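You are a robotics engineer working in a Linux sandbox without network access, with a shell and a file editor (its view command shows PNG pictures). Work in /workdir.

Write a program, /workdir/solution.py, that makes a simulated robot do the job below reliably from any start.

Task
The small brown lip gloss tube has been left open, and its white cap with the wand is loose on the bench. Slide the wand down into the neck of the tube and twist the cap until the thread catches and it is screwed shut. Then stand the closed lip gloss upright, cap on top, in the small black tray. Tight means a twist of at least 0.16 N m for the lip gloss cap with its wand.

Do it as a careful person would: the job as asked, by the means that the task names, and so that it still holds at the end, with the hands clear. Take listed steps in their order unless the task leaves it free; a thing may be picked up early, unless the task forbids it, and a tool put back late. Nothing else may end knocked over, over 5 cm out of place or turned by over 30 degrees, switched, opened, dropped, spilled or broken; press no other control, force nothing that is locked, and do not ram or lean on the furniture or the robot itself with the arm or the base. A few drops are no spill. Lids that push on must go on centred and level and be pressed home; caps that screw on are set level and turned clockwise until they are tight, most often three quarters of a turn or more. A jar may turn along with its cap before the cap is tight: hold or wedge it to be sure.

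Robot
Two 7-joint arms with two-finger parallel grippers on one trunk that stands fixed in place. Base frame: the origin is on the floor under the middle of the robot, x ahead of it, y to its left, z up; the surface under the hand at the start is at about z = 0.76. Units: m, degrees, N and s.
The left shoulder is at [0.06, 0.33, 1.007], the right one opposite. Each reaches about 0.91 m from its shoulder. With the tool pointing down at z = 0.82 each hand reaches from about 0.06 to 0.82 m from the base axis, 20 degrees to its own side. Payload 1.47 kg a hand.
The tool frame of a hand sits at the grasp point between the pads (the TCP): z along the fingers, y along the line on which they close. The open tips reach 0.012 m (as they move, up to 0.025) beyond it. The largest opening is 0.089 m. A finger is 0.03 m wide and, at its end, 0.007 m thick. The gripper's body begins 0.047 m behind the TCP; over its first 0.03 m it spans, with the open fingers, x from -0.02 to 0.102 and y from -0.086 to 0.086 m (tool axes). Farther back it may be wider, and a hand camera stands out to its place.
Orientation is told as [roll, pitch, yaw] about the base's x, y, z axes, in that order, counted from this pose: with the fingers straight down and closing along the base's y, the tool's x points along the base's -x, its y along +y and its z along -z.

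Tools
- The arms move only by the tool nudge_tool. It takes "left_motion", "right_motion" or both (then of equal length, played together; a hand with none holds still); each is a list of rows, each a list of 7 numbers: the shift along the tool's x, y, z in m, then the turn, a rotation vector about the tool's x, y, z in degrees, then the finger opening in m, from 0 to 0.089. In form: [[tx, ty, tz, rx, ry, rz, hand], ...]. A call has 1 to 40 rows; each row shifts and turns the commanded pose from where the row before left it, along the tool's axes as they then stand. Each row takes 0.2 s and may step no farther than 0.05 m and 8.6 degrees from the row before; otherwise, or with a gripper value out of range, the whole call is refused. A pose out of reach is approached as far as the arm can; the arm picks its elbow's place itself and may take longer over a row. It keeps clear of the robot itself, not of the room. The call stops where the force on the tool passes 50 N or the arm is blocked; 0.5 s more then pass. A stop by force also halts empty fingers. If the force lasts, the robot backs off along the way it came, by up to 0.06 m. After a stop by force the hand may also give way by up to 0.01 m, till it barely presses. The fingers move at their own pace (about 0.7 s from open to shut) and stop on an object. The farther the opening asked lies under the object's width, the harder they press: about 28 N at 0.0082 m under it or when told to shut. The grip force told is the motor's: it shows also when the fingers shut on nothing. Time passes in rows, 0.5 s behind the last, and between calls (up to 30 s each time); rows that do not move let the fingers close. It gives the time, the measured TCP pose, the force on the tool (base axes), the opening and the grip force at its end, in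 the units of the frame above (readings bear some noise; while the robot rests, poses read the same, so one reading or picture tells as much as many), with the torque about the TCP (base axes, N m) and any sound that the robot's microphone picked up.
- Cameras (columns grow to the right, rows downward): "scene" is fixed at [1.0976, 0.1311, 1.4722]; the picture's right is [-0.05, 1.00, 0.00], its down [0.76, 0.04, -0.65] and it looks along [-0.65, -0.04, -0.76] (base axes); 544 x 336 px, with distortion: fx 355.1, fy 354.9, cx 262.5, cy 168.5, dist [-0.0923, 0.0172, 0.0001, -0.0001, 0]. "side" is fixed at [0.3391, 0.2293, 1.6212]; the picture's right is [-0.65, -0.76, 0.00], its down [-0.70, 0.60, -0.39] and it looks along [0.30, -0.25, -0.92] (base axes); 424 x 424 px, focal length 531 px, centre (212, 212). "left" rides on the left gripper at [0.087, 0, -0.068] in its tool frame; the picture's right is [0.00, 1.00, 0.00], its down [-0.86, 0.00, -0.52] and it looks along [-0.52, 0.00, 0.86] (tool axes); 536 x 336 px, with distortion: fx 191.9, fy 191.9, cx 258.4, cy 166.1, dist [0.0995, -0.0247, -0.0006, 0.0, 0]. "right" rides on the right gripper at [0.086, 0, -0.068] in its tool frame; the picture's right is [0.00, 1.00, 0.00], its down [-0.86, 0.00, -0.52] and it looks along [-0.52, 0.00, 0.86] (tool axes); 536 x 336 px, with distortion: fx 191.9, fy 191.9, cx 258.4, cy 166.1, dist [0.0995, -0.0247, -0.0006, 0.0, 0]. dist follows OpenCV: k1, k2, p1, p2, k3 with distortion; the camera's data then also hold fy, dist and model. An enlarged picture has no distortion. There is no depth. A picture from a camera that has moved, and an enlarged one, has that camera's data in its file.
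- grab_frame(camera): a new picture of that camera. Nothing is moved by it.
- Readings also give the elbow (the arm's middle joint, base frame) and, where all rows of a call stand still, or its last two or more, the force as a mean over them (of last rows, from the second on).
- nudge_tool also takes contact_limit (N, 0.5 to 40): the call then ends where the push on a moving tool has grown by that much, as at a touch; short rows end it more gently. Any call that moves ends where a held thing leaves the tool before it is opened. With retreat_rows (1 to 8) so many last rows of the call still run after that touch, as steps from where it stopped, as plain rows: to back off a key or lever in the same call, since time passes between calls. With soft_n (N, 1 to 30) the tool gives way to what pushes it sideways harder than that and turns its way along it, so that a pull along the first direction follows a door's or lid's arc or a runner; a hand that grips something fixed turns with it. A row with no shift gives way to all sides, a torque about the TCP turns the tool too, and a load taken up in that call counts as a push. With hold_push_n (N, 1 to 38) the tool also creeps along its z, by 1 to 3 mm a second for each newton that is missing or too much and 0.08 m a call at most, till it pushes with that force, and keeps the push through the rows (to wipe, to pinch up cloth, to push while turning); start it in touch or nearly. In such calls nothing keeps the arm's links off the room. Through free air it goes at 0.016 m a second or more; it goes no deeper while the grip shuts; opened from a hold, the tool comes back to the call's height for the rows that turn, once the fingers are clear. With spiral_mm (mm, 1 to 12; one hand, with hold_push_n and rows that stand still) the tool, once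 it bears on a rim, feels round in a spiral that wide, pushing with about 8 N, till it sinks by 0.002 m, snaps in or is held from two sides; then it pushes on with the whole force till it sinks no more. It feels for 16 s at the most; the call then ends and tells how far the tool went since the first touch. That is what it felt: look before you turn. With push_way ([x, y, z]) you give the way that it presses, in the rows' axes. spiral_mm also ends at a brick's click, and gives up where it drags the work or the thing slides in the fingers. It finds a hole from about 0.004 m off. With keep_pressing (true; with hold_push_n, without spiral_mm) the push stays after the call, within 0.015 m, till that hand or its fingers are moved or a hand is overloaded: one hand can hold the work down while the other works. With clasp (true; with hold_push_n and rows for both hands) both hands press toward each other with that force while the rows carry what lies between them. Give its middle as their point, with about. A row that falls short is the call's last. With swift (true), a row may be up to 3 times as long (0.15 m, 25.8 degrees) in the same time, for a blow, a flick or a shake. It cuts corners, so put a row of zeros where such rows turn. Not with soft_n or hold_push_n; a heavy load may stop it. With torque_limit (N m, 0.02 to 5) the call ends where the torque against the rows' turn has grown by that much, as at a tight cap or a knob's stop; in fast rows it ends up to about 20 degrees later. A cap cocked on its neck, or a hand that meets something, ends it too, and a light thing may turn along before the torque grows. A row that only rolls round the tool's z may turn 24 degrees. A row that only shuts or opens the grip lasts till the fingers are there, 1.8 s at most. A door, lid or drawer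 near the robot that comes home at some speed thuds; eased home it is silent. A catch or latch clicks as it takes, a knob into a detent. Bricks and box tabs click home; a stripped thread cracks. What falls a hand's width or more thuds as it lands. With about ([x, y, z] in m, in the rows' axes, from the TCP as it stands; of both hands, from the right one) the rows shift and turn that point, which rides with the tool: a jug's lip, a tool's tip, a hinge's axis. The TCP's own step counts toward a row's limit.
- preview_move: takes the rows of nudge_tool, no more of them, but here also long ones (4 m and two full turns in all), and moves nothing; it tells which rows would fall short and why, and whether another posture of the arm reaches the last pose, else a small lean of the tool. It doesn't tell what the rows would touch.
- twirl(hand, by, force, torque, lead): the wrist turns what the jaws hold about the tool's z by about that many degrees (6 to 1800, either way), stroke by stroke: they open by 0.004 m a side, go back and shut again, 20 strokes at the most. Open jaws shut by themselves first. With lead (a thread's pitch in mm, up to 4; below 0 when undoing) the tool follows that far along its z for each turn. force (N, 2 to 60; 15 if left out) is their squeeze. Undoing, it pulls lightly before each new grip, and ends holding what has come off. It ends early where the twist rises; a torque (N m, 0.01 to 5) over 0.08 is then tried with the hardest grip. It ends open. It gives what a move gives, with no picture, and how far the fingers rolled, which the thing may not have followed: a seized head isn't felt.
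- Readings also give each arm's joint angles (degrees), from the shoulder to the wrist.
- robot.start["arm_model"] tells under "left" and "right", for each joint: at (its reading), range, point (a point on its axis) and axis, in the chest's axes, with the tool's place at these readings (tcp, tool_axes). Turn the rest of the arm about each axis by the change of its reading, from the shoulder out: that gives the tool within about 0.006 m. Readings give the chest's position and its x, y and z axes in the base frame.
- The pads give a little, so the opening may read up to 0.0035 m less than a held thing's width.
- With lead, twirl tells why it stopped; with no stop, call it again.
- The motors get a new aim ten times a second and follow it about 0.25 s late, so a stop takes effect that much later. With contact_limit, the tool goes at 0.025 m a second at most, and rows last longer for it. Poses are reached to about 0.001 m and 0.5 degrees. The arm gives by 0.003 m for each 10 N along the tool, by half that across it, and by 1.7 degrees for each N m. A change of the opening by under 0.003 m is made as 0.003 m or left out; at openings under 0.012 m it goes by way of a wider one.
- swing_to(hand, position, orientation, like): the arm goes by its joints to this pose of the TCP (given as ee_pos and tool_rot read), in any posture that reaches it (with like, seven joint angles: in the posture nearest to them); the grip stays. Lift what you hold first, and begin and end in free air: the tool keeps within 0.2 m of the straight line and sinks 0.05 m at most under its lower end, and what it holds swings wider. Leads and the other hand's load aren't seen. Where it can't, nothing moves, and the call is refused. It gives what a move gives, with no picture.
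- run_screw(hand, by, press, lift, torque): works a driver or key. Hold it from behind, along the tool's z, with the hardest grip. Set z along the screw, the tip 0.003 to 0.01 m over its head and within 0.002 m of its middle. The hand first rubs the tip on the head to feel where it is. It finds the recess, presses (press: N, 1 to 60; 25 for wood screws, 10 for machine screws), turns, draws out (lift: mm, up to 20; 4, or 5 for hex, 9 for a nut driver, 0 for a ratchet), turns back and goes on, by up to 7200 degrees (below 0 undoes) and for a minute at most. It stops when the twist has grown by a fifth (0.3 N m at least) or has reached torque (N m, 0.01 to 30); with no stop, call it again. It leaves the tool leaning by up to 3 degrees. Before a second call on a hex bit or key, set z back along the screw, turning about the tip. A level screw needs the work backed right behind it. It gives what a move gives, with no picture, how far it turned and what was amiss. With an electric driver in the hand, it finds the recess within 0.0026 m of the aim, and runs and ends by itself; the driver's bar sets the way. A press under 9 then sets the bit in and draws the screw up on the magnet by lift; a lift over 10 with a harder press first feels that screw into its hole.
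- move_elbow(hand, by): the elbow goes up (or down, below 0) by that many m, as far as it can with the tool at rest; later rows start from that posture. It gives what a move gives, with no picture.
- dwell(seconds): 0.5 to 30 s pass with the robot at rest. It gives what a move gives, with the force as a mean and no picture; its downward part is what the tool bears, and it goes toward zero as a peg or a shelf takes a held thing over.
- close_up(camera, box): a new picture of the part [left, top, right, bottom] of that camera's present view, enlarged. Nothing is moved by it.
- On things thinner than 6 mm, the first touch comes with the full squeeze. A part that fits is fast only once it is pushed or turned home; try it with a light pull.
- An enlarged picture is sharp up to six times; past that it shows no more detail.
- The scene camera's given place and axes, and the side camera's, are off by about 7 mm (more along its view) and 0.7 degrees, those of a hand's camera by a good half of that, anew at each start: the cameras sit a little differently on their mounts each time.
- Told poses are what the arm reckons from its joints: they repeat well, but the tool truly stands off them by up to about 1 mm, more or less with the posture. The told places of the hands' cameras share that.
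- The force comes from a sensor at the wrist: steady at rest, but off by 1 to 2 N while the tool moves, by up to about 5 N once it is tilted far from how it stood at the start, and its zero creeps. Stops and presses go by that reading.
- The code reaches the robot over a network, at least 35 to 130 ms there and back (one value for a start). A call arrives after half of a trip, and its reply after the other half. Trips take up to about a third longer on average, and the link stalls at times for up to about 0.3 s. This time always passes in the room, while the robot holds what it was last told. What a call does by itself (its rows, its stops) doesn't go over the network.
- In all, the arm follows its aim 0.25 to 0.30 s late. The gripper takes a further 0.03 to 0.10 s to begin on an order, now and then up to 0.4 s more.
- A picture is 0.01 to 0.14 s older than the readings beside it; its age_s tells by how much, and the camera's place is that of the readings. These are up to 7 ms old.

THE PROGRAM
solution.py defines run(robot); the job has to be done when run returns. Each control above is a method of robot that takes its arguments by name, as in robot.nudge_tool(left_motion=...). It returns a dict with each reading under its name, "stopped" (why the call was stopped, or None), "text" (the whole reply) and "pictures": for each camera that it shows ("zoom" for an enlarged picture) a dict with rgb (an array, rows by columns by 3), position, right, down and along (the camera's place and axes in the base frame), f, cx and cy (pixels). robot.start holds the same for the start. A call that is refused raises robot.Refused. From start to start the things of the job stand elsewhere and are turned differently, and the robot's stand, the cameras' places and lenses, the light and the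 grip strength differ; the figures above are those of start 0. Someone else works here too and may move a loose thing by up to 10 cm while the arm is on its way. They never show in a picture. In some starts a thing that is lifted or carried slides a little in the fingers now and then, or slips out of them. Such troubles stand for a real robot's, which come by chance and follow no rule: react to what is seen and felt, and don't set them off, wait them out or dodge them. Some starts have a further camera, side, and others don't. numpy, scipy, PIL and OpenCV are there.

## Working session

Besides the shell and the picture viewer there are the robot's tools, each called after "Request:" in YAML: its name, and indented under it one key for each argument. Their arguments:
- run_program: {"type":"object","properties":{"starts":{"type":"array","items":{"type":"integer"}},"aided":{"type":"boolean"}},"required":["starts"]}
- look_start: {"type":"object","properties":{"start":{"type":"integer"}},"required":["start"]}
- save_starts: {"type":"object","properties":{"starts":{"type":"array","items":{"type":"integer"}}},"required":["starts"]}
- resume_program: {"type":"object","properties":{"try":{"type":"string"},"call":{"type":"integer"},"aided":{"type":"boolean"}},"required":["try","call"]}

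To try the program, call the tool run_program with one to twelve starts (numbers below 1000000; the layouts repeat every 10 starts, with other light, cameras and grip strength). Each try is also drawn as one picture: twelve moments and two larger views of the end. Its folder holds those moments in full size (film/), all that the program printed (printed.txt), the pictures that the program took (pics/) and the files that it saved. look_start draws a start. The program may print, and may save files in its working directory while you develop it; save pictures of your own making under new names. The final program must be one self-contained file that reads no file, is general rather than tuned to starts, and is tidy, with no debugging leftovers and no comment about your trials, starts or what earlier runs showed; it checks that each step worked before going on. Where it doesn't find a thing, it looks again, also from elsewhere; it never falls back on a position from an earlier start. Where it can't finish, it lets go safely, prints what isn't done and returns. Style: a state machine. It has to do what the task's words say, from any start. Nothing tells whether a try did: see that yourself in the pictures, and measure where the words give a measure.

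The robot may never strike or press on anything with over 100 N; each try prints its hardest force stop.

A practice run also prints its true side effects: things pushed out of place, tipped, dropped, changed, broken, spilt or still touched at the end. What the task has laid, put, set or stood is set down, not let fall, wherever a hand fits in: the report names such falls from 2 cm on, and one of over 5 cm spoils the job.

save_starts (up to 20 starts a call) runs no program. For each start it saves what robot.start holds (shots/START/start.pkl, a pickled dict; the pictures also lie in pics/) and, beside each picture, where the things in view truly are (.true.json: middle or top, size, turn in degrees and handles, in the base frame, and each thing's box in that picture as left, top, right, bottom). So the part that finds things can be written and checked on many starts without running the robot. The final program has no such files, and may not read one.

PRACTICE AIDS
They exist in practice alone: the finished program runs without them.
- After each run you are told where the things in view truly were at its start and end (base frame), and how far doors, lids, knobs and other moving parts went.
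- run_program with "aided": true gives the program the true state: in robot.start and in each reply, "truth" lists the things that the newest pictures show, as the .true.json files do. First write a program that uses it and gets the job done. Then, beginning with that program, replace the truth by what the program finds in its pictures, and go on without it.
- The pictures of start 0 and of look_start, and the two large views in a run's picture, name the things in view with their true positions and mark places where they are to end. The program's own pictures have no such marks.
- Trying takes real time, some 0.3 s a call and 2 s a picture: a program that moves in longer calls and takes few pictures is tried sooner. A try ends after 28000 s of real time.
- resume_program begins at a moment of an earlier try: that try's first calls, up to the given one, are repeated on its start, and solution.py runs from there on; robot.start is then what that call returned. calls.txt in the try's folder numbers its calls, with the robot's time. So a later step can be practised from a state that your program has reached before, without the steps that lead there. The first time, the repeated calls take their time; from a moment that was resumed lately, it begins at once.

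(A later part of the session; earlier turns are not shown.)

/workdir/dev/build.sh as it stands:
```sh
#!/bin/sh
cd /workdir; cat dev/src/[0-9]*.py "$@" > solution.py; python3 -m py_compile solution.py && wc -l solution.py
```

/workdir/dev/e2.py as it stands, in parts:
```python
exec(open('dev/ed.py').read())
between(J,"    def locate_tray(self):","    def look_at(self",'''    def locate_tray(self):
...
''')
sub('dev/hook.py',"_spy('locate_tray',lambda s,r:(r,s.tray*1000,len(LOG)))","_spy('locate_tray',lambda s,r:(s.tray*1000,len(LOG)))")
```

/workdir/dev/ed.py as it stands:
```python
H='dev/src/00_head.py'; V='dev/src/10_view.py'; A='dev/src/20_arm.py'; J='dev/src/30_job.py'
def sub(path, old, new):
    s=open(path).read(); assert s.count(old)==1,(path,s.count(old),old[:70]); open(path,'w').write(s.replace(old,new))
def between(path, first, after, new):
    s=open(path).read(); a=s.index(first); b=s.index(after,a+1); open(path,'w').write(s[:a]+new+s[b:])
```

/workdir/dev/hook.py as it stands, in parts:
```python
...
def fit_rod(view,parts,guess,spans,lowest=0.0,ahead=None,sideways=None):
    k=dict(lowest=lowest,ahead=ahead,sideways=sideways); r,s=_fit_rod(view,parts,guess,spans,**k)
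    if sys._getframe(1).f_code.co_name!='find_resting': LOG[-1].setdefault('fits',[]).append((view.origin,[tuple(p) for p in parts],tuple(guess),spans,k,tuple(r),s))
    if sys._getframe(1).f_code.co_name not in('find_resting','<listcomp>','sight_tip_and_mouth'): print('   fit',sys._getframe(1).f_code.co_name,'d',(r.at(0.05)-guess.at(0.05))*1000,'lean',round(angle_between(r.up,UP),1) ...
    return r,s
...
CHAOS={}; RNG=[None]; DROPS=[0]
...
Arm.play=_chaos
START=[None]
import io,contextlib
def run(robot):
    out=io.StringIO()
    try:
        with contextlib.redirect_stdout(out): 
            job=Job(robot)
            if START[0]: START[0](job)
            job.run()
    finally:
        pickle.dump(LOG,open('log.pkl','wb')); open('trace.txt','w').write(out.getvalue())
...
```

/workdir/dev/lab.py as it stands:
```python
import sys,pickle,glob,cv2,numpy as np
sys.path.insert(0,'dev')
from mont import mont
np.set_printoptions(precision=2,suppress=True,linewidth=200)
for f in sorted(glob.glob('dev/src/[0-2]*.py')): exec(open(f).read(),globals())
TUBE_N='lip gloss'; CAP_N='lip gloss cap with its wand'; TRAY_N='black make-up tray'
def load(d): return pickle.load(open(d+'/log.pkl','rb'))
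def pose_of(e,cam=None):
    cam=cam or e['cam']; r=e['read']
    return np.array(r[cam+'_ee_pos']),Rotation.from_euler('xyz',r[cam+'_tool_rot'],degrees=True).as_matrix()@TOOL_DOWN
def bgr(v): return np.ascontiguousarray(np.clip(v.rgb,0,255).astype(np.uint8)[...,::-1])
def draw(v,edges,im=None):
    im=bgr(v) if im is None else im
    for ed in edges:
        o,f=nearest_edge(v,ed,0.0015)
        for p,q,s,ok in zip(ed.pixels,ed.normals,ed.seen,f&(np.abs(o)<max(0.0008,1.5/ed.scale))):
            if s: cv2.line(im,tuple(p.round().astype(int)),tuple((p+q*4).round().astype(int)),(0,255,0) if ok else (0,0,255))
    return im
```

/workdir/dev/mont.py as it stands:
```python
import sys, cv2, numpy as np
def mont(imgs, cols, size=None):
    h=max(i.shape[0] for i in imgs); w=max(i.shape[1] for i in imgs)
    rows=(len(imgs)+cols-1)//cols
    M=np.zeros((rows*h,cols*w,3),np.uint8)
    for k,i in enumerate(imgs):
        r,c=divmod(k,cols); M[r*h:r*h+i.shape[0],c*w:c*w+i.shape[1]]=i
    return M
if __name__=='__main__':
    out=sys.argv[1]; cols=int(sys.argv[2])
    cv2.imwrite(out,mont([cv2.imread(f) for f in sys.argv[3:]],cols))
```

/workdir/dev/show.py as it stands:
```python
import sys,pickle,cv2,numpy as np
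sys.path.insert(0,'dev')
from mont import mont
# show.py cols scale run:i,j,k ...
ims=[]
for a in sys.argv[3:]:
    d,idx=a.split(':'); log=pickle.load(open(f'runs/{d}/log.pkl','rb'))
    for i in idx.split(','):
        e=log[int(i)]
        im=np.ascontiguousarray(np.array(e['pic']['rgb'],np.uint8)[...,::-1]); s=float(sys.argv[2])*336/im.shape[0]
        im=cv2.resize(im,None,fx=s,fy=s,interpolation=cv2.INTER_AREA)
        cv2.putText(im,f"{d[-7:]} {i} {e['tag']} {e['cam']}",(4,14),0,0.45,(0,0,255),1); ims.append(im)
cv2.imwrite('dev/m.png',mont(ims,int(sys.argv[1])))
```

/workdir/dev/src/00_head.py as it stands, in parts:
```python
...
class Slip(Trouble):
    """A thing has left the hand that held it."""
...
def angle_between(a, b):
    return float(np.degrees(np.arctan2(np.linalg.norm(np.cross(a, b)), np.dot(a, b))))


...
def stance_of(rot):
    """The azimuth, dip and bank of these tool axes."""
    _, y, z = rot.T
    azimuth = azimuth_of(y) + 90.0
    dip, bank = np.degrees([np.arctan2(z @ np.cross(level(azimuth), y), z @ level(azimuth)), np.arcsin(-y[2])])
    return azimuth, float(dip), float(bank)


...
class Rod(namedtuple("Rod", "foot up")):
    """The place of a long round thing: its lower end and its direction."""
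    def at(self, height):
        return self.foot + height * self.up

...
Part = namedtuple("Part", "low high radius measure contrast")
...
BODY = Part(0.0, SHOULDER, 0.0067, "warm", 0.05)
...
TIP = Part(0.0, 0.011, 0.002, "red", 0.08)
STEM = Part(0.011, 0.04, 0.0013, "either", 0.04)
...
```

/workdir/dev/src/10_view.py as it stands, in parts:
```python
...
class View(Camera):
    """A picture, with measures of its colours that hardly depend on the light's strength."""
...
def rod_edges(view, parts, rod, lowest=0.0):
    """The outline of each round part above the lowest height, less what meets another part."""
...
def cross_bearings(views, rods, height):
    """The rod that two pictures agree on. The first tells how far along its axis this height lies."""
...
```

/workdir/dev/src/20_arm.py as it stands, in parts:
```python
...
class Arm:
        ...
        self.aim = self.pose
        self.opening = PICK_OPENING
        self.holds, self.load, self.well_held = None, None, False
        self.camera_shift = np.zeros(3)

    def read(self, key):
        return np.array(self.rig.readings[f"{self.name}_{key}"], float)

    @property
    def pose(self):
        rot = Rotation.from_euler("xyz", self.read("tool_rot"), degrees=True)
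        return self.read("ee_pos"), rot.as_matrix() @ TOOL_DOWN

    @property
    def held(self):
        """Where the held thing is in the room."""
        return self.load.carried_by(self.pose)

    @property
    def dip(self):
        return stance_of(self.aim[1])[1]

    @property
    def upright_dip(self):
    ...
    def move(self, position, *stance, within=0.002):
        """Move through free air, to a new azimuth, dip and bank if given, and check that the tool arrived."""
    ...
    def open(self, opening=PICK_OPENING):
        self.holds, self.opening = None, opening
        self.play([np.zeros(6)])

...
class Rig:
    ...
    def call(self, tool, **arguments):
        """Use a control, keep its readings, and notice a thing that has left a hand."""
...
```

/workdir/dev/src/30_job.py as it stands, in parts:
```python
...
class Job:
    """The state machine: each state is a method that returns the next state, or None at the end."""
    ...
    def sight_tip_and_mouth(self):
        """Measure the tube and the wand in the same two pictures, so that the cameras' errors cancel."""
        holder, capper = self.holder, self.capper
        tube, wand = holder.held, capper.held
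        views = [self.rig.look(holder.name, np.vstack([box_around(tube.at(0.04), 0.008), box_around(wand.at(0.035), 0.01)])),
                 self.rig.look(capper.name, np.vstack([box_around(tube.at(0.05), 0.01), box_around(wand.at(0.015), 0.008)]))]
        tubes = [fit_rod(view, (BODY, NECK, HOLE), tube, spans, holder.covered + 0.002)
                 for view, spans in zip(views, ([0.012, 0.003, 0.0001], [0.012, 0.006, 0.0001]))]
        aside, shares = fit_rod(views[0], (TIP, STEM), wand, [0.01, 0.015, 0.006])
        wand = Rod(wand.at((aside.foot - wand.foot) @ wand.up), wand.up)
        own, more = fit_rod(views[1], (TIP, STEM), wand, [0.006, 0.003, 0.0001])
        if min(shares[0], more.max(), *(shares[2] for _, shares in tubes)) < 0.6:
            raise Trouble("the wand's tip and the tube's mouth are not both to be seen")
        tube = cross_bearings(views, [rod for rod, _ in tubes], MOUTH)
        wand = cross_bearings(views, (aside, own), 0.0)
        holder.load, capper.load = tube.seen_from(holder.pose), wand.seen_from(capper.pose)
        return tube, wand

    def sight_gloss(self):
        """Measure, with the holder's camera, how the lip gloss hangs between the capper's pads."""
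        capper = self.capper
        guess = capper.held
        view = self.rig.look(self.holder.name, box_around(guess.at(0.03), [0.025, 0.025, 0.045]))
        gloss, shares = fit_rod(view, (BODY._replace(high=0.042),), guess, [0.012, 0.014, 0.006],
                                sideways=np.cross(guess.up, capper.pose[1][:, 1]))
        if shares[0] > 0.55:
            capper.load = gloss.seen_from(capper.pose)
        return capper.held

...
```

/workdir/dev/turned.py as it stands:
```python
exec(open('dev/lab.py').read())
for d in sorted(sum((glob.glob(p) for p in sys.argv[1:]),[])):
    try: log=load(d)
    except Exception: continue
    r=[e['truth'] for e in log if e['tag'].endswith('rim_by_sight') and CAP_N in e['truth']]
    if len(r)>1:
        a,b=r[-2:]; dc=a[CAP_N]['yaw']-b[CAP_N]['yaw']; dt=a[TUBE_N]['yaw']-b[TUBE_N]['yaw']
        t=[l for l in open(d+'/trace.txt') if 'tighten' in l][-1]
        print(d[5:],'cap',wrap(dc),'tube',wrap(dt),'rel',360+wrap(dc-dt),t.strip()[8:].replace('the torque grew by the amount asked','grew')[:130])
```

Request:
run_program:
  starts: [5,6,7,8,9]
  aided: true

```text
start 5: the program ran to its end; ended at 172 s after 121 calls; force stops 0; side effects: none; picture: runs/031_start5/film.png
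truly, at the start (base frame, m): lip gloss middle [0.49, 0.02, 0.767], turned -90.0 degrees; black make-up tray top [0.581, -0.241, 0.763], turned -113.0 degrees; make-up tray middle [0.581, -0.241, 0.772], turned -113.0 degrees; lip gloss cap with its wand middle [0.509, -0.1, 0.767], turned -90.0 degrees; lipstick cap middle [0.838, 0.006, 0.806], turned 174.0 degrees; lipstick cap middle [0.837, -0.019, 0.816], turned 172.0 degrees; slim lipstick cap middle [0.836, -0.043, 0.828], turned 170.0 degrees; rubber mallet middle [0.78, -0.535, 0.789], turned 2.0 degrees; lipstick cap middle [0.862, 0.003, 0.808], turned 169.0 degrees; eye pencil middle [0.819, -0.118, 0.835], turned -89.0 degrees; lipstick cap middle [0.863, -0.023, 0.814], turned 176.0 degrees
truly, at the end (base frame, m): lip gloss middle [0.579, -0.246, 0.794], turned -7.0 degrees; black make-up tray top [0.581, -0.241, 0.763], turned -113.0 degrees; lip gloss cap with its wand middle [0.579, -0.246, 0.807], turned 126.0 degrees; make-up tray middle [0.581, -0.241, 0.772], turned -113.0 degrees; lipstick cap middle [0.838, 0.006, 0.806], turned 174.0 degrees; lipstick cap middle [0.837, -0.019, 0.816], turned 172.0 degrees; slim lipstick cap middle [0.836, -0.043, 0.828], turned 170.0 degrees; eye pencil middle [0.819, -0.118, 0.835], turned -89.0 degrees; lipstick cap middle [0.862, 0.003, 0.808], turned 169.0 degrees; lipstick cap middle [0.863, -0.023, 0.814], turned 176.0 degrees; blue lip balm cap middle [0.893, -0.001, 0.804], turned 172.0 degrees; concealer stick cap middle [0.922, -0.025, 0.835], turned 172.0 degrees
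truly, parts that move: compact lid turns from 0 (shut) to 130 (open) degrees: -0 at the start, -0 to -0 on the way, -0 at the end
The lip gloss is screwed shut and stands in the tray.

start 6: the program ran to its end; ended at 157 s after 116 calls; force stops 0; side effects: none; picture: runs/031_start6/film.png
truly, at the start (base frame, m): lip gloss middle [0.54, 0.12, 0.767], turned -90.0 degrees; black make-up tray top [0.658, -0.136, 0.763], turned 47.0 degrees; lip gloss cap with its wand middle [0.559, 0.0, 0.767], turned -90.0 degrees; make-up tray middle [0.658, -0.136, 0.772], turned 47.0 degrees
truly, at the end (base frame, m): lip gloss middle [0.656, -0.139, 0.794], turned 1.0 degrees; black make-up tray top [0.658, -0.136, 0.763], turned 47.0 degrees; lip gloss cap with its wand middle [0.656, -0.139, 0.807], turned 124.0 degrees; make-up tray middle [0.658, -0.136, 0.772], turned 47.0 degrees; eye pencil middle [0.869, -0.018, 0.835], turned -89.0 degrees; lip crayon middle [0.894, -0.017, 0.827], turned -91.0 degrees; slim lipstick cap middle [0.886, 0.057, 0.828], turned 170.0 degrees; blusher brush middle [0.914, -0.021, 0.833], turned -89.0 degrees; lipstick cap middle [0.887, 0.081, 0.816], turned 172.0 degrees; lipstick cap middle [0.888, 0.106, 0.806], turned 174.0 degrees; liner brush middle [0.945, -0.034, 0.847], turned -89.0 degrees; lipstick cap middle [0.913, 0.077, 0.814], turned 176.0 degrees; lipstick cap middle [0.912, 0.102, 0.808], turned 169.0 degrees; lipstick middle [0.912, 0.102, 0.79], turned 169.0 degrees
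The lip gloss is screwed shut and stands in the tray.

start 7: the program ran to its end; ended at 311 s after 201 calls; force stops 0; side effects: none; picture: runs/031_start7/film.png
truly, at the start (base frame, m): lip gloss middle [0.49, 0.12, 0.767], turned -90.0 degrees; black make-up tray top [0.719, 0.065, 0.763], turned -34.0 degrees; lip gloss cap with its wand middle [0.509, 0.0, 0.767], turned -90.0 degrees
truly, at the end (base frame, m): lip gloss middle [0.72, 0.062, 0.794], turned -11.0 degrees; black make-up tray top [0.719, 0.065, 0.763], turned -34.0 degrees; lip gloss cap with its wand middle [0.72, 0.062, 0.807], turned -48.0 degrees; make-up tray middle [0.719, 0.065, 0.772], turned -34.0 degrees; slim lipstick cap middle [0.836, 0.057, 0.828], turned 170.0 degrees; lipstick cap middle [0.837, 0.081, 0.816], turned 172.0 degrees; lipstick cap middle [0.838, 0.106, 0.806], turned 174.0 degrees; eye pencil middle [0.819, -0.018, 0.835], turned -89.0 degrees; slim lipstick middle [0.836, 0.057, 0.8], turned 170.0 degrees; lipstick cap middle [0.863, 0.077, 0.814], turned 176.0 degrees; lipstick cap middle [0.862, 0.103, 0.808], turned 169.0 degrees; lip crayon middle [0.844, -0.017, 0.827], turned -91.0 degrees; lipstick middle [0.862, 0.103, 0.79], turned 169.0 degrees; lipstick middle [0.863, 0.077, 0.793], turned 176.0 degrees; blusher brush middle [0.864, -0.021, 0.833], turned -89.0 degrees; mini mascara cap with its wand middle [0.887, 0.074, 0.796], turned 172.0 degrees
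take_tube: the tube slipped out of the right hand
    twist_to ('tighten', True, (' the strokes slip, at about 0.16 N m', 310.0), ': the torque grew by the amount asked; the', 1, (21.8, 21.9))
    twist_to ('tighten', False, (' the strokes slip, at about 0.16 N m', 310.0), '', 11, (21.5, 22.0))
    twist_to ('tighten', True, (' the strokes slip, at about 0.16 N m', 310.0), ': the torque grew by the amount asked; the', 14, (22.0, 21.9))
The lip gloss is screwed shut and stands in the tray.

start 8: the program ran to its end; ended at 319 s after 252 calls; force stops 0; side effects: none; picture: runs/031_start8/film.png
truly, at the start (base frame, m): lip gloss middle [0.539, 0.07, 0.767], turned -90.0 degrees; black make-up tray top [0.667, 0.135, 0.763], turned 132.0 degrees; lip gloss cap with its wand middle [0.559, -0.05, 0.767], turned -90.0 degrees; make-up tray middle [0.667, 0.135, 0.772], turned 132.0 degrees; eye pencil middle [0.869, -0.068, 0.835], turned -89.0 degrees
truly, at the end (base frame, m): lip gloss middle [0.66, 0.135, 0.794], turned -64.0 degrees; black make-up tray top [0.668, 0.136, 0.763], turned 132.0 degrees; lip gloss cap with its wand middle [0.66, 0.135, 0.807], turned 81.0 degrees; make-up tray middle [0.668, 0.136, 0.772], turned 132.0 degrees; lipstick cap middle [0.888, 0.056, 0.806], turned 174.0 degrees; lipstick cap middle [0.887, 0.031, 0.816], turned 172.0 degrees; slim lipstick cap middle [0.886, 0.007, 0.828], turned 170.0 degrees; eye pencil middle [0.869, -0.068, 0.835], turned -89.0 degrees; lipstick cap middle [0.912, 0.053, 0.808], turned 169.0 degrees; lipstick cap middle [0.913, 0.027, 0.814], turned 176.0 degrees; lip crayon middle [0.894, -0.067, 0.827], turned -91.0 degrees; blusher brush middle [0.914,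 -0.071, 0.833], turned -89.0 degrees; blue lip balm cap middle [0.943, 0.05, 0.804], turned 172.0 degrees; mini mascara cap with its wand middle [0.937, 0.024, 0.796], turned 172.0 degrees; concealer stick cap middle [0.972, 0.026, 0.835], turned 172.0 degrees
take_wand: the tube slipped out of the right hand
size_up: the tube slipped out of the right hand
insert_wand: the wand's tip and the tube's mouth are not both to be seen
    twist_to ('tighten', True, (' the strokes slip, at about 0.18 N m', 340.0), ': the torque grew by the amount asked; the', 1, (22.7, 22.9))
    twist_to ('tighten', True, (' the strokes slip, at about 0.18 N m', 340.0), ': the torque grew by the amount asked; the', 5, (22.6, 22.3))
The lip gloss is screwed shut and stands in the tray.

start 9: the program ran to its end; ended at 697 s after 603 calls; force stops 0; side effects: none; picture: runs/031_start9/film.png
truly, at the start (base frame, m): lip gloss middle [0.59, 0.07, 0.767], turned -90.0 degrees; black make-up tray top [0.726, 0.196, 0.763], turned 116.0 degrees; lip gloss cap with its wand middle [0.609, -0.05, 0.767], turned -90.0 degrees; make-up tray middle [0.726, 0.196, 0.772], turned 116.0 degrees
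truly, at the end (base frame, m): lip gloss middle [0.723, 0.19, 0.794], turned -144.0 degrees; black make-up tray top [0.726, 0.196, 0.763], turned 116.0 degrees; lip gloss cap with its wand middle [0.723, 0.19, 0.807], turned 77.0 degrees; make-up tray middle [0.726, 0.196, 0.772], turned 116.0 degrees; lipstick cap middle [0.938, 0.056, 0.806], turned 174.0 degrees; lipstick cap middle [0.937, 0.031, 0.816], turned 172.0 degrees; slim lipstick cap middle [0.936, 0.007, 0.828], turned 170.0 degrees; lipstick cap middle [0.962, 0.052, 0.808], turned 169.0 degrees; slim lipstick middle [0.936, 0.007, 0.8], turned 170.0 degrees; lipstick cap middle [0.963, 0.027, 0.814], turned 176.0 degrees; eye pencil middle [0.919, -0.068, 0.835], turned -89.0 degrees; blue lip balm cap middle [0.993, 0.049, 0.804], turned 172.0 degrees; lip crayon middle [0.944, -0.067, 0.827], turned -91.0 degrees
take_wand: the tube slipped out of the right hand
take_wand: the tube slipped out of the right hand
size_up: the wand slipped out of the left hand
take_wand: the wand slipped out of the left hand
size_up: the tube slipped out of the right hand
take_stock: the wand slipped out of the left hand
put_by: the tube slipped out of the right hand
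size_up: the tube slipped out of the right hand
put_by: the tube slipped out of the right hand
size_up: the wand slipped out of the left hand
take_wand: the tube slipped out of the right hand
set_down: the lip gloss slipped out of the left hand
The lip gloss is screwed shut and stands in the tray.
```

```bash
cd /workdir; python3 dev/turned.py 'runs/031_*'; cut -c1-170 runs/031_start8/trace.txt | grep -v "^   fit" | head -90
```

```text
[0s pic0] get_ready l[39, -19, -16, 125, -5, 73, -155] r[26, -5, 4, 117, 0, 67, -150]
    locate_tray (array([668.69, 142.49, 763.  ]), 12)
[9s pic12] take_tube l[9, 0, -9, 108, 0, 57, 0] r[8, 0, -7, 108, 0, 57, 0]
    look_closer ('tube', 'lying', array([551.57,  71.15, 766.8 ]))
    > pick r 
[29s pic18] take_wand l[9, 0, -10, 108, 0, 57, 0] r[25, 37, 20, 79, -13, 66, -134]
take_wand: the tube slipped out of the right hand
[35s pic18] take_stock l[9, 0, -9, 108, 0, 57, 0] r[43, 35, -5, 79, 3, 66, -2]
   ! ['heard: thud']
[45s pic18] take_tube l[9, 0, -9, 108, 0, 57, 0] r[22, 0, -22, 107, 0, 58, 0]
    look_closer ('tube', 'lying', array([600.52, 114.38, 766.8 ]))
    > grab r {'tube': ([0.591, 0.104, 0.767], 90), 'cap': ([0.559, -0.05, 0.767], 90)}
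    sink 0.762 tips [585.7  98.7 763.7] [229.  92.   0.]
[68s pic22] put_by l[5, 0, -13, 108, 0, 57, 0] r[48, 48, -15, 59, 11, 74, 165]
    > lay_down r 
[89s pic25] take_tube l[9, 0, -9, 108, 0, 57, 0] r[11, 0, -11, 108, 0, 57, 0]
    look_closer ('tube', 'lying', array([ 509.21, -139.73,  766.8 ]))
    > pick r 
[106s pic31] take_wand l[9, 0, -9, 108, 0, 57, 0] r[21, 8, 1, 119, 0, 53, 23]
    look_closer ('wand', 'lying', array([530.19, -52.97, 766.8 ]))
    > pick l 
[132s pic50] size_up l[25, 31, 18, 87, -10, 63, -135] r[27, 38, -30, 140, 2, -83, 18]
size_up: the tube slipped out of the right hand
[143s pic50] take_stock l[10, 26, -1, 149, -41, -86, 4] r[30, 38, -27, 140, -9, -88, 17]
[152s pic50] take_tube l[3, 33, -3, 140, 0, -83, 2] r[7, 0, -7, 108, 0, 57, 0]
    look_closer ('tube', 'lying', array([ 645.22, -265.27,  766.8 ]))
    > pick r 
[169s pic66] size_up l[3, 33, -3, 140, 0, -83, 2] r[8, 26, -1, 93, 1, 61, -32]
[179s pic68] insert_wand l[8, 25, 1, 149, -41, -86, 3] r[6, 43, 11, 127, -42, -77, 1]
insert_wand: the wand's tip and the tube's mouth are not both to be seen
[182s pic70] take_stock l[12, 21, 6, 133, -36, -67, 13] r[6, 43, 11, 127, -42, -77, 1]
[187s pic70] size_up l[4, 33, -4, 140, 0, -83, 3] r[6, 43, 11, 127, -42, -77, 1]
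[191s pic72] insert_wand l[10, 25, 0, 150, -41, -86, 3] r[6, 43, 11, 128, -42, -78, 1]
   tip-mouth [ 6.77 -1.95 15.65] lean 1.0 7.1
   tip-mouth [ 0.02  0.27 10.16] lean 1.0 0.3
   tip-mouth [-0.05 -0.73  7.  ] lean 0.9 0.7
   tip-mouth [0.11 0.69 5.71] lean 0.9 0.1
   tip-mouth [ 0.3  -0.27  6.3 ] lean 0.8 0.0
    rim_by_touch 55.0
    rim_by_touch 55.0
[208s pic82] screw_shut l[14, 20, 0, 143, -39, -69, 11] r[6, 43, 11, 128, -42, -78, 1]
    rim_by_sight 53.9
    twist_to ('tighten', True, (' the strokes slip, at about 0.18 N m', 340.0), ': the torque grew by the amount asked; the', 1, (22.7, 22.9))
    twist_to ('tighten', True, (' the strokes slip, at about 0.18 N m', 340.0), ': the torque grew by the amount asked; the', 5, (22.6, 22.3))
    rim_by_sight 50.5
[293s pic84] take_over l[32, 28, 2, 66, -1, 86, 1] r[6, 43, 11, 128, -41, -78, 0]
    > take_standing l 
[302s pic84] set_down l[30, 4, 3, 130, -2, 1, 1] r[2, 39, 8, 139, -47, -85, -2]
    locate_tray (array([665.32, 135.35, 763.  ]), 85)
    dark right 1.0
[318s pic89] check_result l[21, -3, -4, 146, -6, -4, 5] r[0, 22, 5, 144, -53, -68, 10]
    locate_tray (array([667.43, 136.04, 763.  ]), 91)
The lip gloss is screwed shut and stands in the tray.Traceback (most recent call last):
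  File "/workdir/dev/turned.py", line 8, in <module>
    t=[l for l in open(d+'/trace.txt') if 'tighten' in l][-1]
      ~~~~~~~~~~~~~~~~~~~~~~~~~~~~~~~~~~~~~~~~~~~~~~~~~~~^^^^
IndexError: list index out of range
```

```bash
cd /workdir; cut -c1-190 runs/031_start9/trace.txt | grep -v "^   fit" | head -150
```

```text
[0s pic0] get_ready l[38, -19, -15, 120, -5, 79, -155] r[83, -17, -50, 114, -13, 78, -142]
    locate_tray (array([723.85, 192.05, 763.  ]), 12)
[10s pic12] take_tube l[7, 0, -8, 108, 0, 57, 0] r[13, 0, -13, 108, 0, 57, 0]
    look_closer ('tube', 'lying', array([600.93,  69.48, 766.8 ]))
    > pick r 
[32s pic18] take_wand l[6, 0, -9, 108, 0, 57, -1] r[28, 47, 14, 61, -11, 74, -139]
take_wand: the tube slipped out of the right hand
[35s pic18] take_stock l[7, 0, -7, 108, 0, 57, -1] r[33, 46, 7, 61, -5, 73, -92]
[46s pic18] take_tube l[7, 0, -7, 108, 0, 57, 0] r[14, 0, -14, 108, 0, 57, 1]
    look_closer ('tube', 'lying', array([639.41,  59.72, 766.8 ]))
    > pick r 
[67s pic24] take_wand l[6, 0, -9, 108, 0, 58, 0] r[29, 55, 12, 46, -10, 80, -119]
take_wand: the tube slipped out of the right hand
[74s pic24] take_stock l[7, 0, -7, 108, 0, 58, 1] r[35, 15, -12, 122, 9, 9, -6]
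[83s pic24] take_tube l[7, 0, -7, 108, 0, 57, 0] r[26, 0, -26, 108, 0, 57, 0]
    look_closer ('tube', 'lying', array([ 555.57, -123.97,  766.8 ]))
    > pick r 
[101s pic30] take_wand l[7, 0, -7, 108, 0, 57, 0] r[35, 17, -14, 108, 5, 56, 8]
    look_closer ('wand', 'lying', array([581.4 , -45.26, 766.8 ]))
    > pick l 
[126s pic46] size_up l[23, 40, 19, 74, -13, 68, -137] r[-5, 33, 6, 140, 0, -83, -3]
size_up: the wand slipped out of the left hand
[128s pic46] take_stock l[29, 39, 11, 74, -7, 68, -87] r[-5, 33, 6, 140, 0, -83, -3]
[136s pic46] take_wand l[10, 0, -10, 108, 0, 57, 0] r[-5, 33, 6, 140, 0, -83, -3]
    look_closer ('wand', 'lying', array([630.23,  13.6 , 766.8 ]))
    > pick l 
take_wand: the wand slipped out of the left hand
[157s pic62] take_stock l[20, 41, 13, 70, -9, 70, -116] r[-6, 33, 6, 140, -1, -83, -3]
[165s pic62] take_wand l[8, 0, -8, 107, 1, 58, 0] r[-6, 33, 6, 140, -1, -83, -3]
    look_closer ('wand', 'lying', array([621.56, -76.3 , 766.8 ]))
    > pick l 
[189s pic81] size_up l[36, 52, 0, 50, 0, 77, 111] r[-8, 33, 4, 140, 0, -83, -2]
size_up: the tube slipped out of the right hand
[201s pic81] take_stock l[40, 30, -32, 148, -37, -94, 16] r[2, 39, 10, 136, -31, -82, -3]
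take_stock: the wand slipped out of the left hand
[204s pic81] take_stock l[36, 31, -32, 149, -29, -94, 16] r[2, 39, 10, 136, -31, -82, -3]
[218s pic81] take_tube l[4, 0, -4, 108, 0, 57, 0] r[19, 0, -19, 108, 0, 57, 0]
    look_closer ('tube', 'standing', array([ 598.15, -137.03,  806.5 ]))
    > take_standing r 
[240s pic86] put_by l[4, 0, -4, 108, 0, 57, 0] r[7, 11, 17, 140, 18, -16, -17]
    > lay_down r 
put_by: the tube slipped out of the right hand
[244s pic89] take_stock l[4, 0, -4, 108, 0, 57, 0] r[52, 23, -20, 96, 9, 62, 16]
[254s pic89] take_tube l[4, 0, -4, 108, 0, 57, 0] r[34, 0, -34, 108, 0, 57, 0]
    look_closer ('tube', 'lying', array([456.51, -35.17, 766.8 ]))
    > pick r 
[272s pic95] take_wand l[4, 0, -4, 108, 0, 57, 0] r[50, 9, -14, 118, 3, 54, 12]
    look_closer ('wand', 'lying', array([482.4 , 334.07, 766.8 ]))
    > pick l 
[298s pic122] size_up l[4, -4, -5, 134, -1, 51, -75] r[0, 33, 0, 140, 0, -83, 0]
size_up: the tube slipped out of the right hand
[308s pic122] take_stock l[-6, 27, 16, 150, -42, -82, -3] r[6, 37, 4, 138, -24, -84, 0]
[319s pic122] take_tube l[-11, 34, 12, 140, 0, -83, -7] r[3, 0, -3, 107, 0, 58, 0]
    look_closer ('tube', 'standing', array([ 615.42, -176.22,  806.5 ]))
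    > take_standing r 
[340s pic146] put_by l[-11, 34, 12, 140, 0, -83, -7] r[19, 11, -5, 140, -6, -17, 6]
    > lay_down r 
put_by: the tube slipped out of the right hand
[347s pic149] take_stock l[-11, 34, 12, 140, 0, -83, -7] r[22, 38, 14, 84, 0, 71, 33]
[356s pic149] take_tube l[-11, 34, 12, 140, 0, -83, -7] r[2, 0, -2, 108, 0, 57, 0]
    look_closer ('tube', 'lying', array([482.86,  39.32, 766.8 ]))
    > pick r 
[378s pic165] size_up l[-11, 34, 12, 140, 0, -83, -7] r[28, 22, 16, 101, -7, 58, 105]
size_up: the wand slipped out of the left hand
[387s pic165] take_stock l[-10, 30, 12, 147, -14, -85, -5] r[44, 42, -25, 140, 4, -88, 16]
[393s pic165] take_wand l[3, 0, -3, 108, 0, 57, 0] r[44, 42, -25, 140, 4, -88, 16]
take_wand: the tube slipped out of the right hand
[395s pic165] take_stock l[3, 0, -3, 108, 0, 57, 0] r[38, 40, -28, 142, 3, -87, 17]
[404s pic165] take_tube l[3, 0, -3, 108, 0, 57, 0] r[6, 0, -6, 108, 0, 57, 0]
    look_closer ('tube', 'standing', array([ 606.55, -161.32,  806.5 ]))
    > take_standing r 
[424s pic188] put_by l[3, 0, -3, 108, 0, 57, 0] r[23, 11, -7, 141, -7, -17, 6]
    > lay_down r 
[443s pic191] take_tube l[3, 0, -3, 108, 0, 57, 0] r[5, 0, -6, 108, 0, 57, 0]
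    look_closer ('tube', 'lying', array([504.86,  -0.47, 766.8 ]))
    > pick r 
[461s pic197] take_wand l[3, 0, -3, 108, 0, 57, 0] r[26, 20, 12, 103, -5, 57, 40]
    look_closer ('wand', 'lying', array([595.92, 255.14, 766.8 ]))
    > pick l 
[487s pic214] size_up l[-1, 18, 10, 106, -4, 57, -139] r[4, 33, -4, 140, 0, -83, 3]
[501s pic216] insert_wand l[13, 26, -3, 149, -40, -87, 4] r[13, 43, 3, 126, -40, -80, 5]
   tip-mouth [-1.07  2.82 20.6 ] lean 1.3 0.6
   tip-mouth [ 0.25  0.05 10.59] lean 1.3 0.2
   tip-mouth [0.09 0.81 6.35] lean 1.6 0.4
   tip-mouth [-0.13  0.04  6.52] lean 1.6 0.4
    rim_by_touch 54.5
    rim_by_touch 54.5
[517s pic224] screw_shut l[15, 28, 0, 141, -36, -80, 7] r[13, 43, 3, 126, -40, -80, 5]
    rim_by_sight 54.3
    rim_by_sight 50.7
[601s pic226] take_over l[28, 28, 8, 67, -4, 85, 2] r[13, 43, 3, 126, -40, -80, 5]
    > take_standing l 
[610s pic226] set_down l[24, 5, 8, 130, -8, 0, 6] r[9, 39, 0, 138, -46, -88, 2]
    locate_tray (array([724.9 , 192.95, 763.  ]), 227)
set_down: the lip gloss slipped out of the left hand
[616s pic227] take_stock l[27, 23, -7, 128, -16, -17, 15] r[10, 21, -3, 145, -49, -70, 12]
[632s pic227] take_tube l[-8, 0, 8, 108, 0, 57, 0] r[7, 0, -7, 108, 0, 57, 0]
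    look_closer ('lip gloss', 'lying', array([570.64,  73.38, 766.8 ]))
    > pick r 
[652s pic233] size_up l[-8, 0, 7, 108, 0, 57, 0] r[27, 41, 17, 71, -12, 70, -89]
[667s pic235] take_over l[27, 27, -18, 148, -38, -91, 10] r[22, 43, -6, 126, -37, -83, 11]
    > take_standing l 
[680s pic235] set_down l[14, 5, 17, 130, -13, 0, 10] r[19, 40, -10, 137, -43, -91, 7]
    locate_tray (array([724.6 , 192.05, 763.  ]), 236)
    dark right 1.0
[697s pic239] check_result l[17, 6, -10, 139, -27, -11, 24] r[20, 22, -14, 145, -48, -73, 14]
    locate_tray (array([724.75, 193.25, 763.  ]), 241)
The lip gloss is screwed shut and stands in the tray.
```

```bash
cd /workdir; sed -i "s/t=\[l for l in open(d+'\/trace.txt') if 'tighten' in l\]\[-1\]/t=(['']+[l for l in open(d+'\/trace.txt') if 'tighten' in l])[-1]/" dev/turned.py; cat dev/turned.py; python3 dev/turned.py 'runs/031_*'; python3 dev/show.py 2 1.3 031_start8:68,69,70,71
```

```text
exec(open('dev/lab.py').read())
for d in sorted(sum((glob.glob(p) for p in sys.argv[1:]),[])):
    try: log=load(d)
    except Exception: continue
    r=[e['truth'] for e in log if e['tag'].endswith('rim_by_sight') and CAP_N in e['truth']]
    if len(r)>1:
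        a,b=r[-2:]; dc=a[CAP_N]['yaw']-b[CAP_N]['yaw']; dt=a[TUBE_N]['yaw']-b[TUBE_N]['yaw']
        t=(['']+[l for l in open(d+'/trace.txt') if 'tighten' in l])[-1]
        print(d[5:],'cap',wrap(dc),'tube',wrap(dt),'rel',360+wrap(dc-dt),t.strip()[8:].replace('the torque grew by the amount asked','grew')[:130])
031_start5 cap 7.0 tube 18.0 rel 349.0 
031_start6 cap 3.0 tube 18.0 rel 345.0 
031_start7 cap 79.0 tube 93.0 rel 346.0  ('tighten', True, (' the strokes slip, at about 0.16 N m', 310.0), ': grew; the', 14, (22.0, 21.9))
031_start8 cap -10.0 tube 2.0 rel 348.0  ('tighten', True, (' the strokes slip, at about 0.18 N m', 340.0), ': grew; the', 5, (22.6, 22.3))
031_start9 cap -10.0 tube 1.0 rel 349.0 
```

View /workdir/dev/m.png

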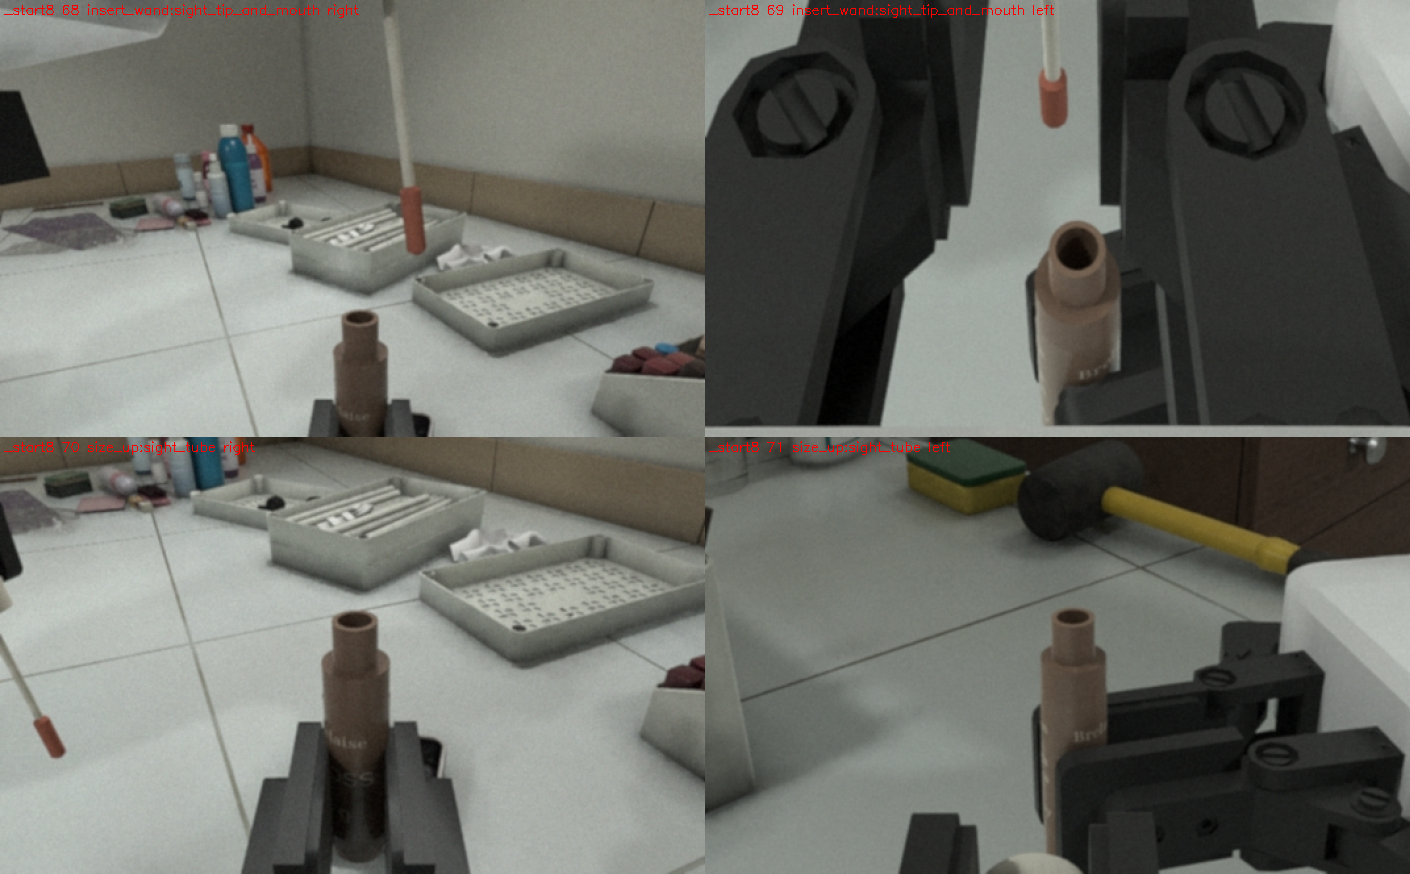

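```bash
cd /workdir; cat > dev/q.py <<'E'
exec(open('dev/lab.py').read())
log=load('runs/031_start8')
for i in (68,69,72,73):
    for f in log[i].get('fits',[]):
        g,r=Rod(*f[2]),Rod(*f[5]); print(i,len(f[1]),f[3],'guess',g.foot*1000,'d',(r.foot-g.foot)*1000,angle_between(g.up,r.up),f[6])
ims=[]
for i in (68,69):
    v=View(log[i]['pic']); v.rgb=np.array(log[i]['pic']['rgb']); im=None
    for f in log[i]['fits']:
        v.origin=f[0]; parts=[Part(*p) for p in f[1]]; im=draw(v,rod_edges(v,parts,Rod(*f[5]),f[4]['lowest']),im)
    ims.append(cv2.resize(im,None,fx=1.3,fy=1.3))
cv2.imwrite('dev/m.png',mont(ims,2))
E
python3 dev/q.py
```

```text
69 3 [0.012, 0.003, 0.0001] guess [571.42   1.85 918.66] d [ 0.09 -0.06  0.1 ] 0.2230281375514189 [1. 1. 1.]
69 3 [0.012, 0.006, 0.0001] guess [571.42   1.85 918.66] d [-0.34 -0.29  1.38] 0.27609972501867347 [0.82 1.   1.  ]
69 2 [0.01, 0.015, 0.006] guess [571.68   1.7  999.34] d [10.19 -6.94 -3.03] 9.879417206526298 [1.   0.79]
69 2 [0.006, 0.003, 0.0001] guess [571.68   1.7  996.31] d [-2.19 -1.88 -9.21] 0.0013402039276509009 [0.   0.04]
73 3 [0.012, 0.003, 0.0001] guess [569.04  -1.36 919.77] d [ 0.07 -0.05  0.1 ] 0.07934869474698798 [1. 1. 1.]
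73 3 [0.012, 0.006, 0.0001] guess [569.04  -1.36 919.77] d [-0.53 -0.46  1.33] 0.3649655209649914 [0.86 1.   1.  ]
73 2 [0.01, 0.015, 0.006] guess [ 569.34   -0.36 1000.64] d [ 5.57 -3.75 -3.97] 6.924284839585208 [0.8  0.82]
73 2 [0.006, 0.003, 0.0001] guess [569.34  -0.36 996.67] d [2.18 1.91 7.92] 0.005106707869895984 [0.93 0.27]Traceback (most recent call last):
  File "/workdir/dev/q.py", line 9, in <module>
    for f in log[i]['fits']:
             ~~~~~~^^^^^^^^
KeyError: 'fits'
```

View /workdir/dev/m.png

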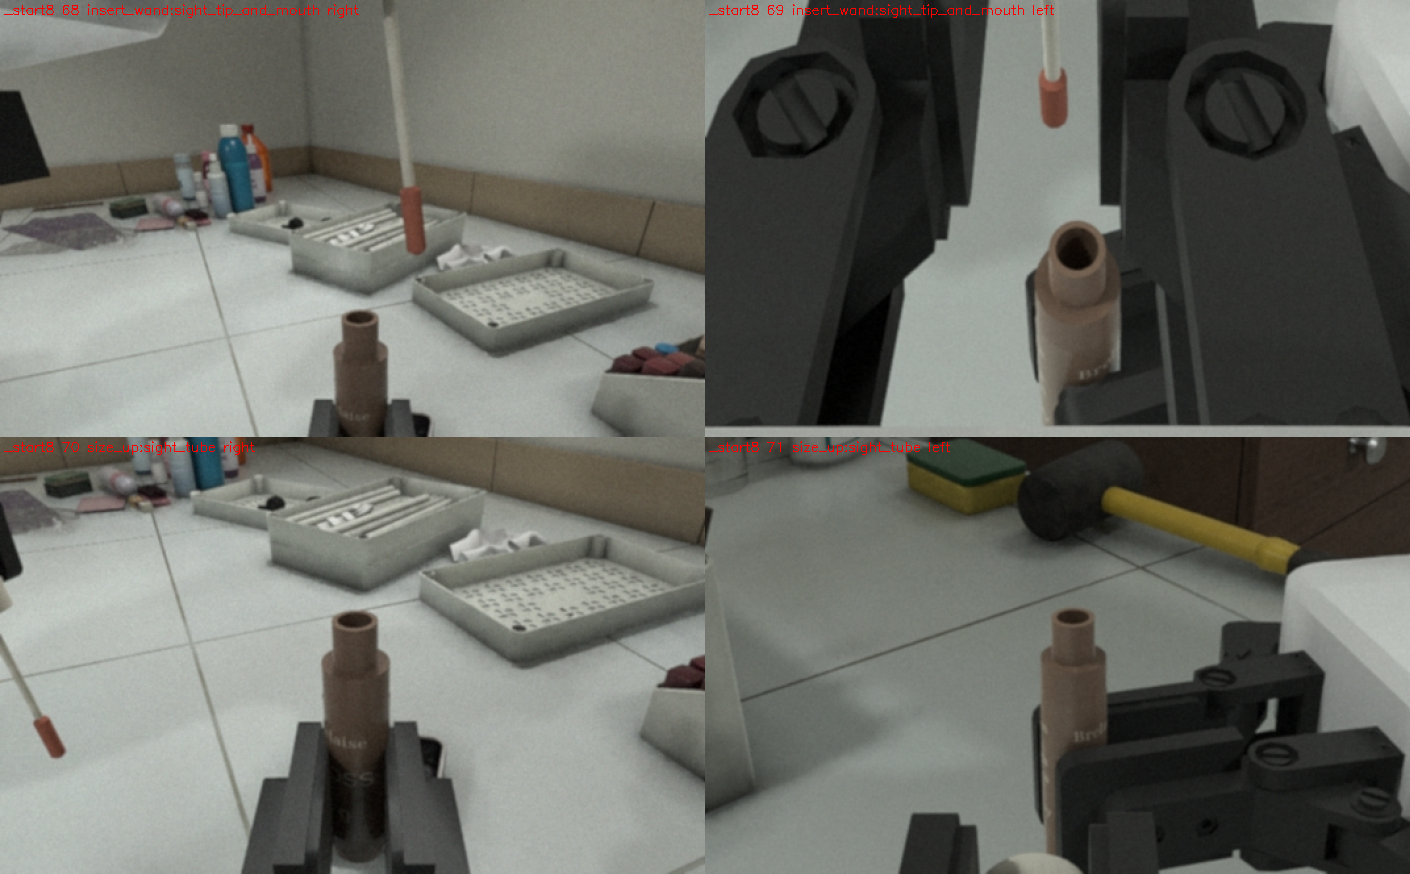

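```bash
cd /workdir; cat > dev/q.py <<'E'
exec(open('dev/lab.py').read())
for d in sorted(glob.glob('runs/031_*')+glob.glob('runs/02[5-8]_*')):
    try: log=load(d)
    except Exception: continue
    out=[]
    for i,e in enumerate(log):
        if e['tag'].endswith('sight_tip_and_mouth') and len(e.get('fits',[]))==4:
            f=e['fits']; v0,v1=View(log[i-1]['pic']),View(e['pic']); v0.origin=f[0][0]; v1.origin=f[1][0]
            wand=Rod(*f[2][2]); y=pose_of(e)[1][:,1]
            old=cross_bearings((v0,v1),(Rod(*f[2][5]),Rod(*f[3][5])),0.0)
            aside,s=fit_rod(v0,(TIP,STEM),wand,[0.01,0.015,0.006],sideways=np.cross(wand.up,y))
            own,m=fit_rod(v1,(TIP,STEM),aside,[0.006,0.003,0.0001])
            new=cross_bearings((v0,v1),(aside,own),0.0)
            dd=np.linalg.norm(new.foot-old.foot)*1000
            flag=min(s[0],m.max())<0.6 or dd>0.3
            out.append(f"{dd:.1f}" if not flag else f"[{i} {dd:.1f} {s}{m} old{f[2][6]}{f[3][6]}]")
    print(d[5:],*out)
E
python3 dev/q.py
```

```text
025_start20 0.0 0.0 0.0 0.0 0.0 0.0 0.0
025_start22 0.0 0.0 0.0 0.0 0.0
025_start24 0.0 0.1 0.0 0.0 0.0
025_start3 0.0 0.0 0.1 0.0 0.0 0.0
026_start22
026_start3
027_start22 0.0 0.1 0.0
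027_start3 0.0 0.0 0.0
028_start22 0.1 0.0 0.0 0.0 0.0 0.0 0.0 0.0
028_start3 0.1 0.0 0.0
028_start30 [123 0.8 [1.   0.71][0.8  0.54] old[0.73 0.71][0.53 0.62]] 0.0 0.0 0.0
028_start31 0.0 0.0 0.0 0.0
031_start5 [37 0.9 [0.67 0.68][1.   0.85] old[0.83 0.46][1. 1.]] 0.1 0.1 0.0 0.0
031_start6 0.1 0.0 0.1
031_start7 0.0 0.0 0.0 0.0
031_start8 [69 7.2 [0.93 0.89][1.   0.27] old[1.   0.79][0.   0.04]] [73 0.6 [0.93 0.93][1.   0.38] old[0.8  0.82][0.93 0.27]] 0.0 0.0 0.0 0.0
031_start9 0.0 0.0 0.0 0.0
```

```bash
cd /workdir; cat > dev/e3.py <<'E'
exec(open('dev/ed.py').read())
sub(J,'''        aside, shares = fit_rod(views[0], (TIP, STEM), wand, [0.01, 0.015, 0.006])
        wand = Rod(wand.at((aside.foot - wand.foot) @ wand.up), wand.up)
        own, more = fit_rod(views[1], (TIP, STEM), wand, [0.006, 0.003, 0.0001])
''','''        aside, shares = fit_rod(views[0], (TIP, STEM), wand, [0.01, 0.015, 0.006], sideways=capper.between_pads)
        own, more = fit_rod(views[1], (TIP, STEM), aside, [0.006, 0.003, 0.0001])
''')
sub(J,'''        gloss, shares = fit_rod(view, (BODY._replace(high=0.042),), guess, [0.012, 0.014, 0.006],
                                sideways=np.cross(guess.up, capper.pose[1][:, 1]))
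''','''        parts = (BODY._replace(high=0.042),)
        gloss, shares = fit_rod(view, parts, guess, [0.012, 0.014, 0.006], sideways=capper.between_pads)
''')
sub(A,'''    @property
    def dip(self):
''','''    @property
    def between_pads(self):
        """The way in which the held thing can swing between the pads."""
        return np.cross(self.held.up, self.pose[1][:, 1])

    @property
    def dip(self):
''')
sub('dev/hook.py',"START=[None]\n",'''START=[None]
_sg=Job.sight_gloss; OVER=[0]
def _sg2(self):
    if OVER[0]<CHAOS.get('over',0):
        OVER[0]+=1; c=self.capper; g=np.random.default_rng(int(abs(self.rig.robot.start['left_joint angles'][0])*10)+CHAOS.get('seed',0)+OVER[0])
        a,d,b=stance_of(c.aim[1]); c.move(c.aim[0]+np.r_[g.uniform(-0.035,0.02),g.uniform(-0.035,0.035),0.012],a,d+g.uniform(-14,14),g.uniform(-14,14))
        c.open(0.03); self.rig.call('dwell',seconds=1.0); raise Slip('CHAOS drop over the tray')
    return _sg(self)
Job.sight_gloss=_sg2
''')
E
python3 dev/e3.py; echo "CHAOS.update(over=3,seed=1)" > dev/c.py; dev/build.sh dev/hook.py dev/c.py
```

```text
1267 solution.py
```

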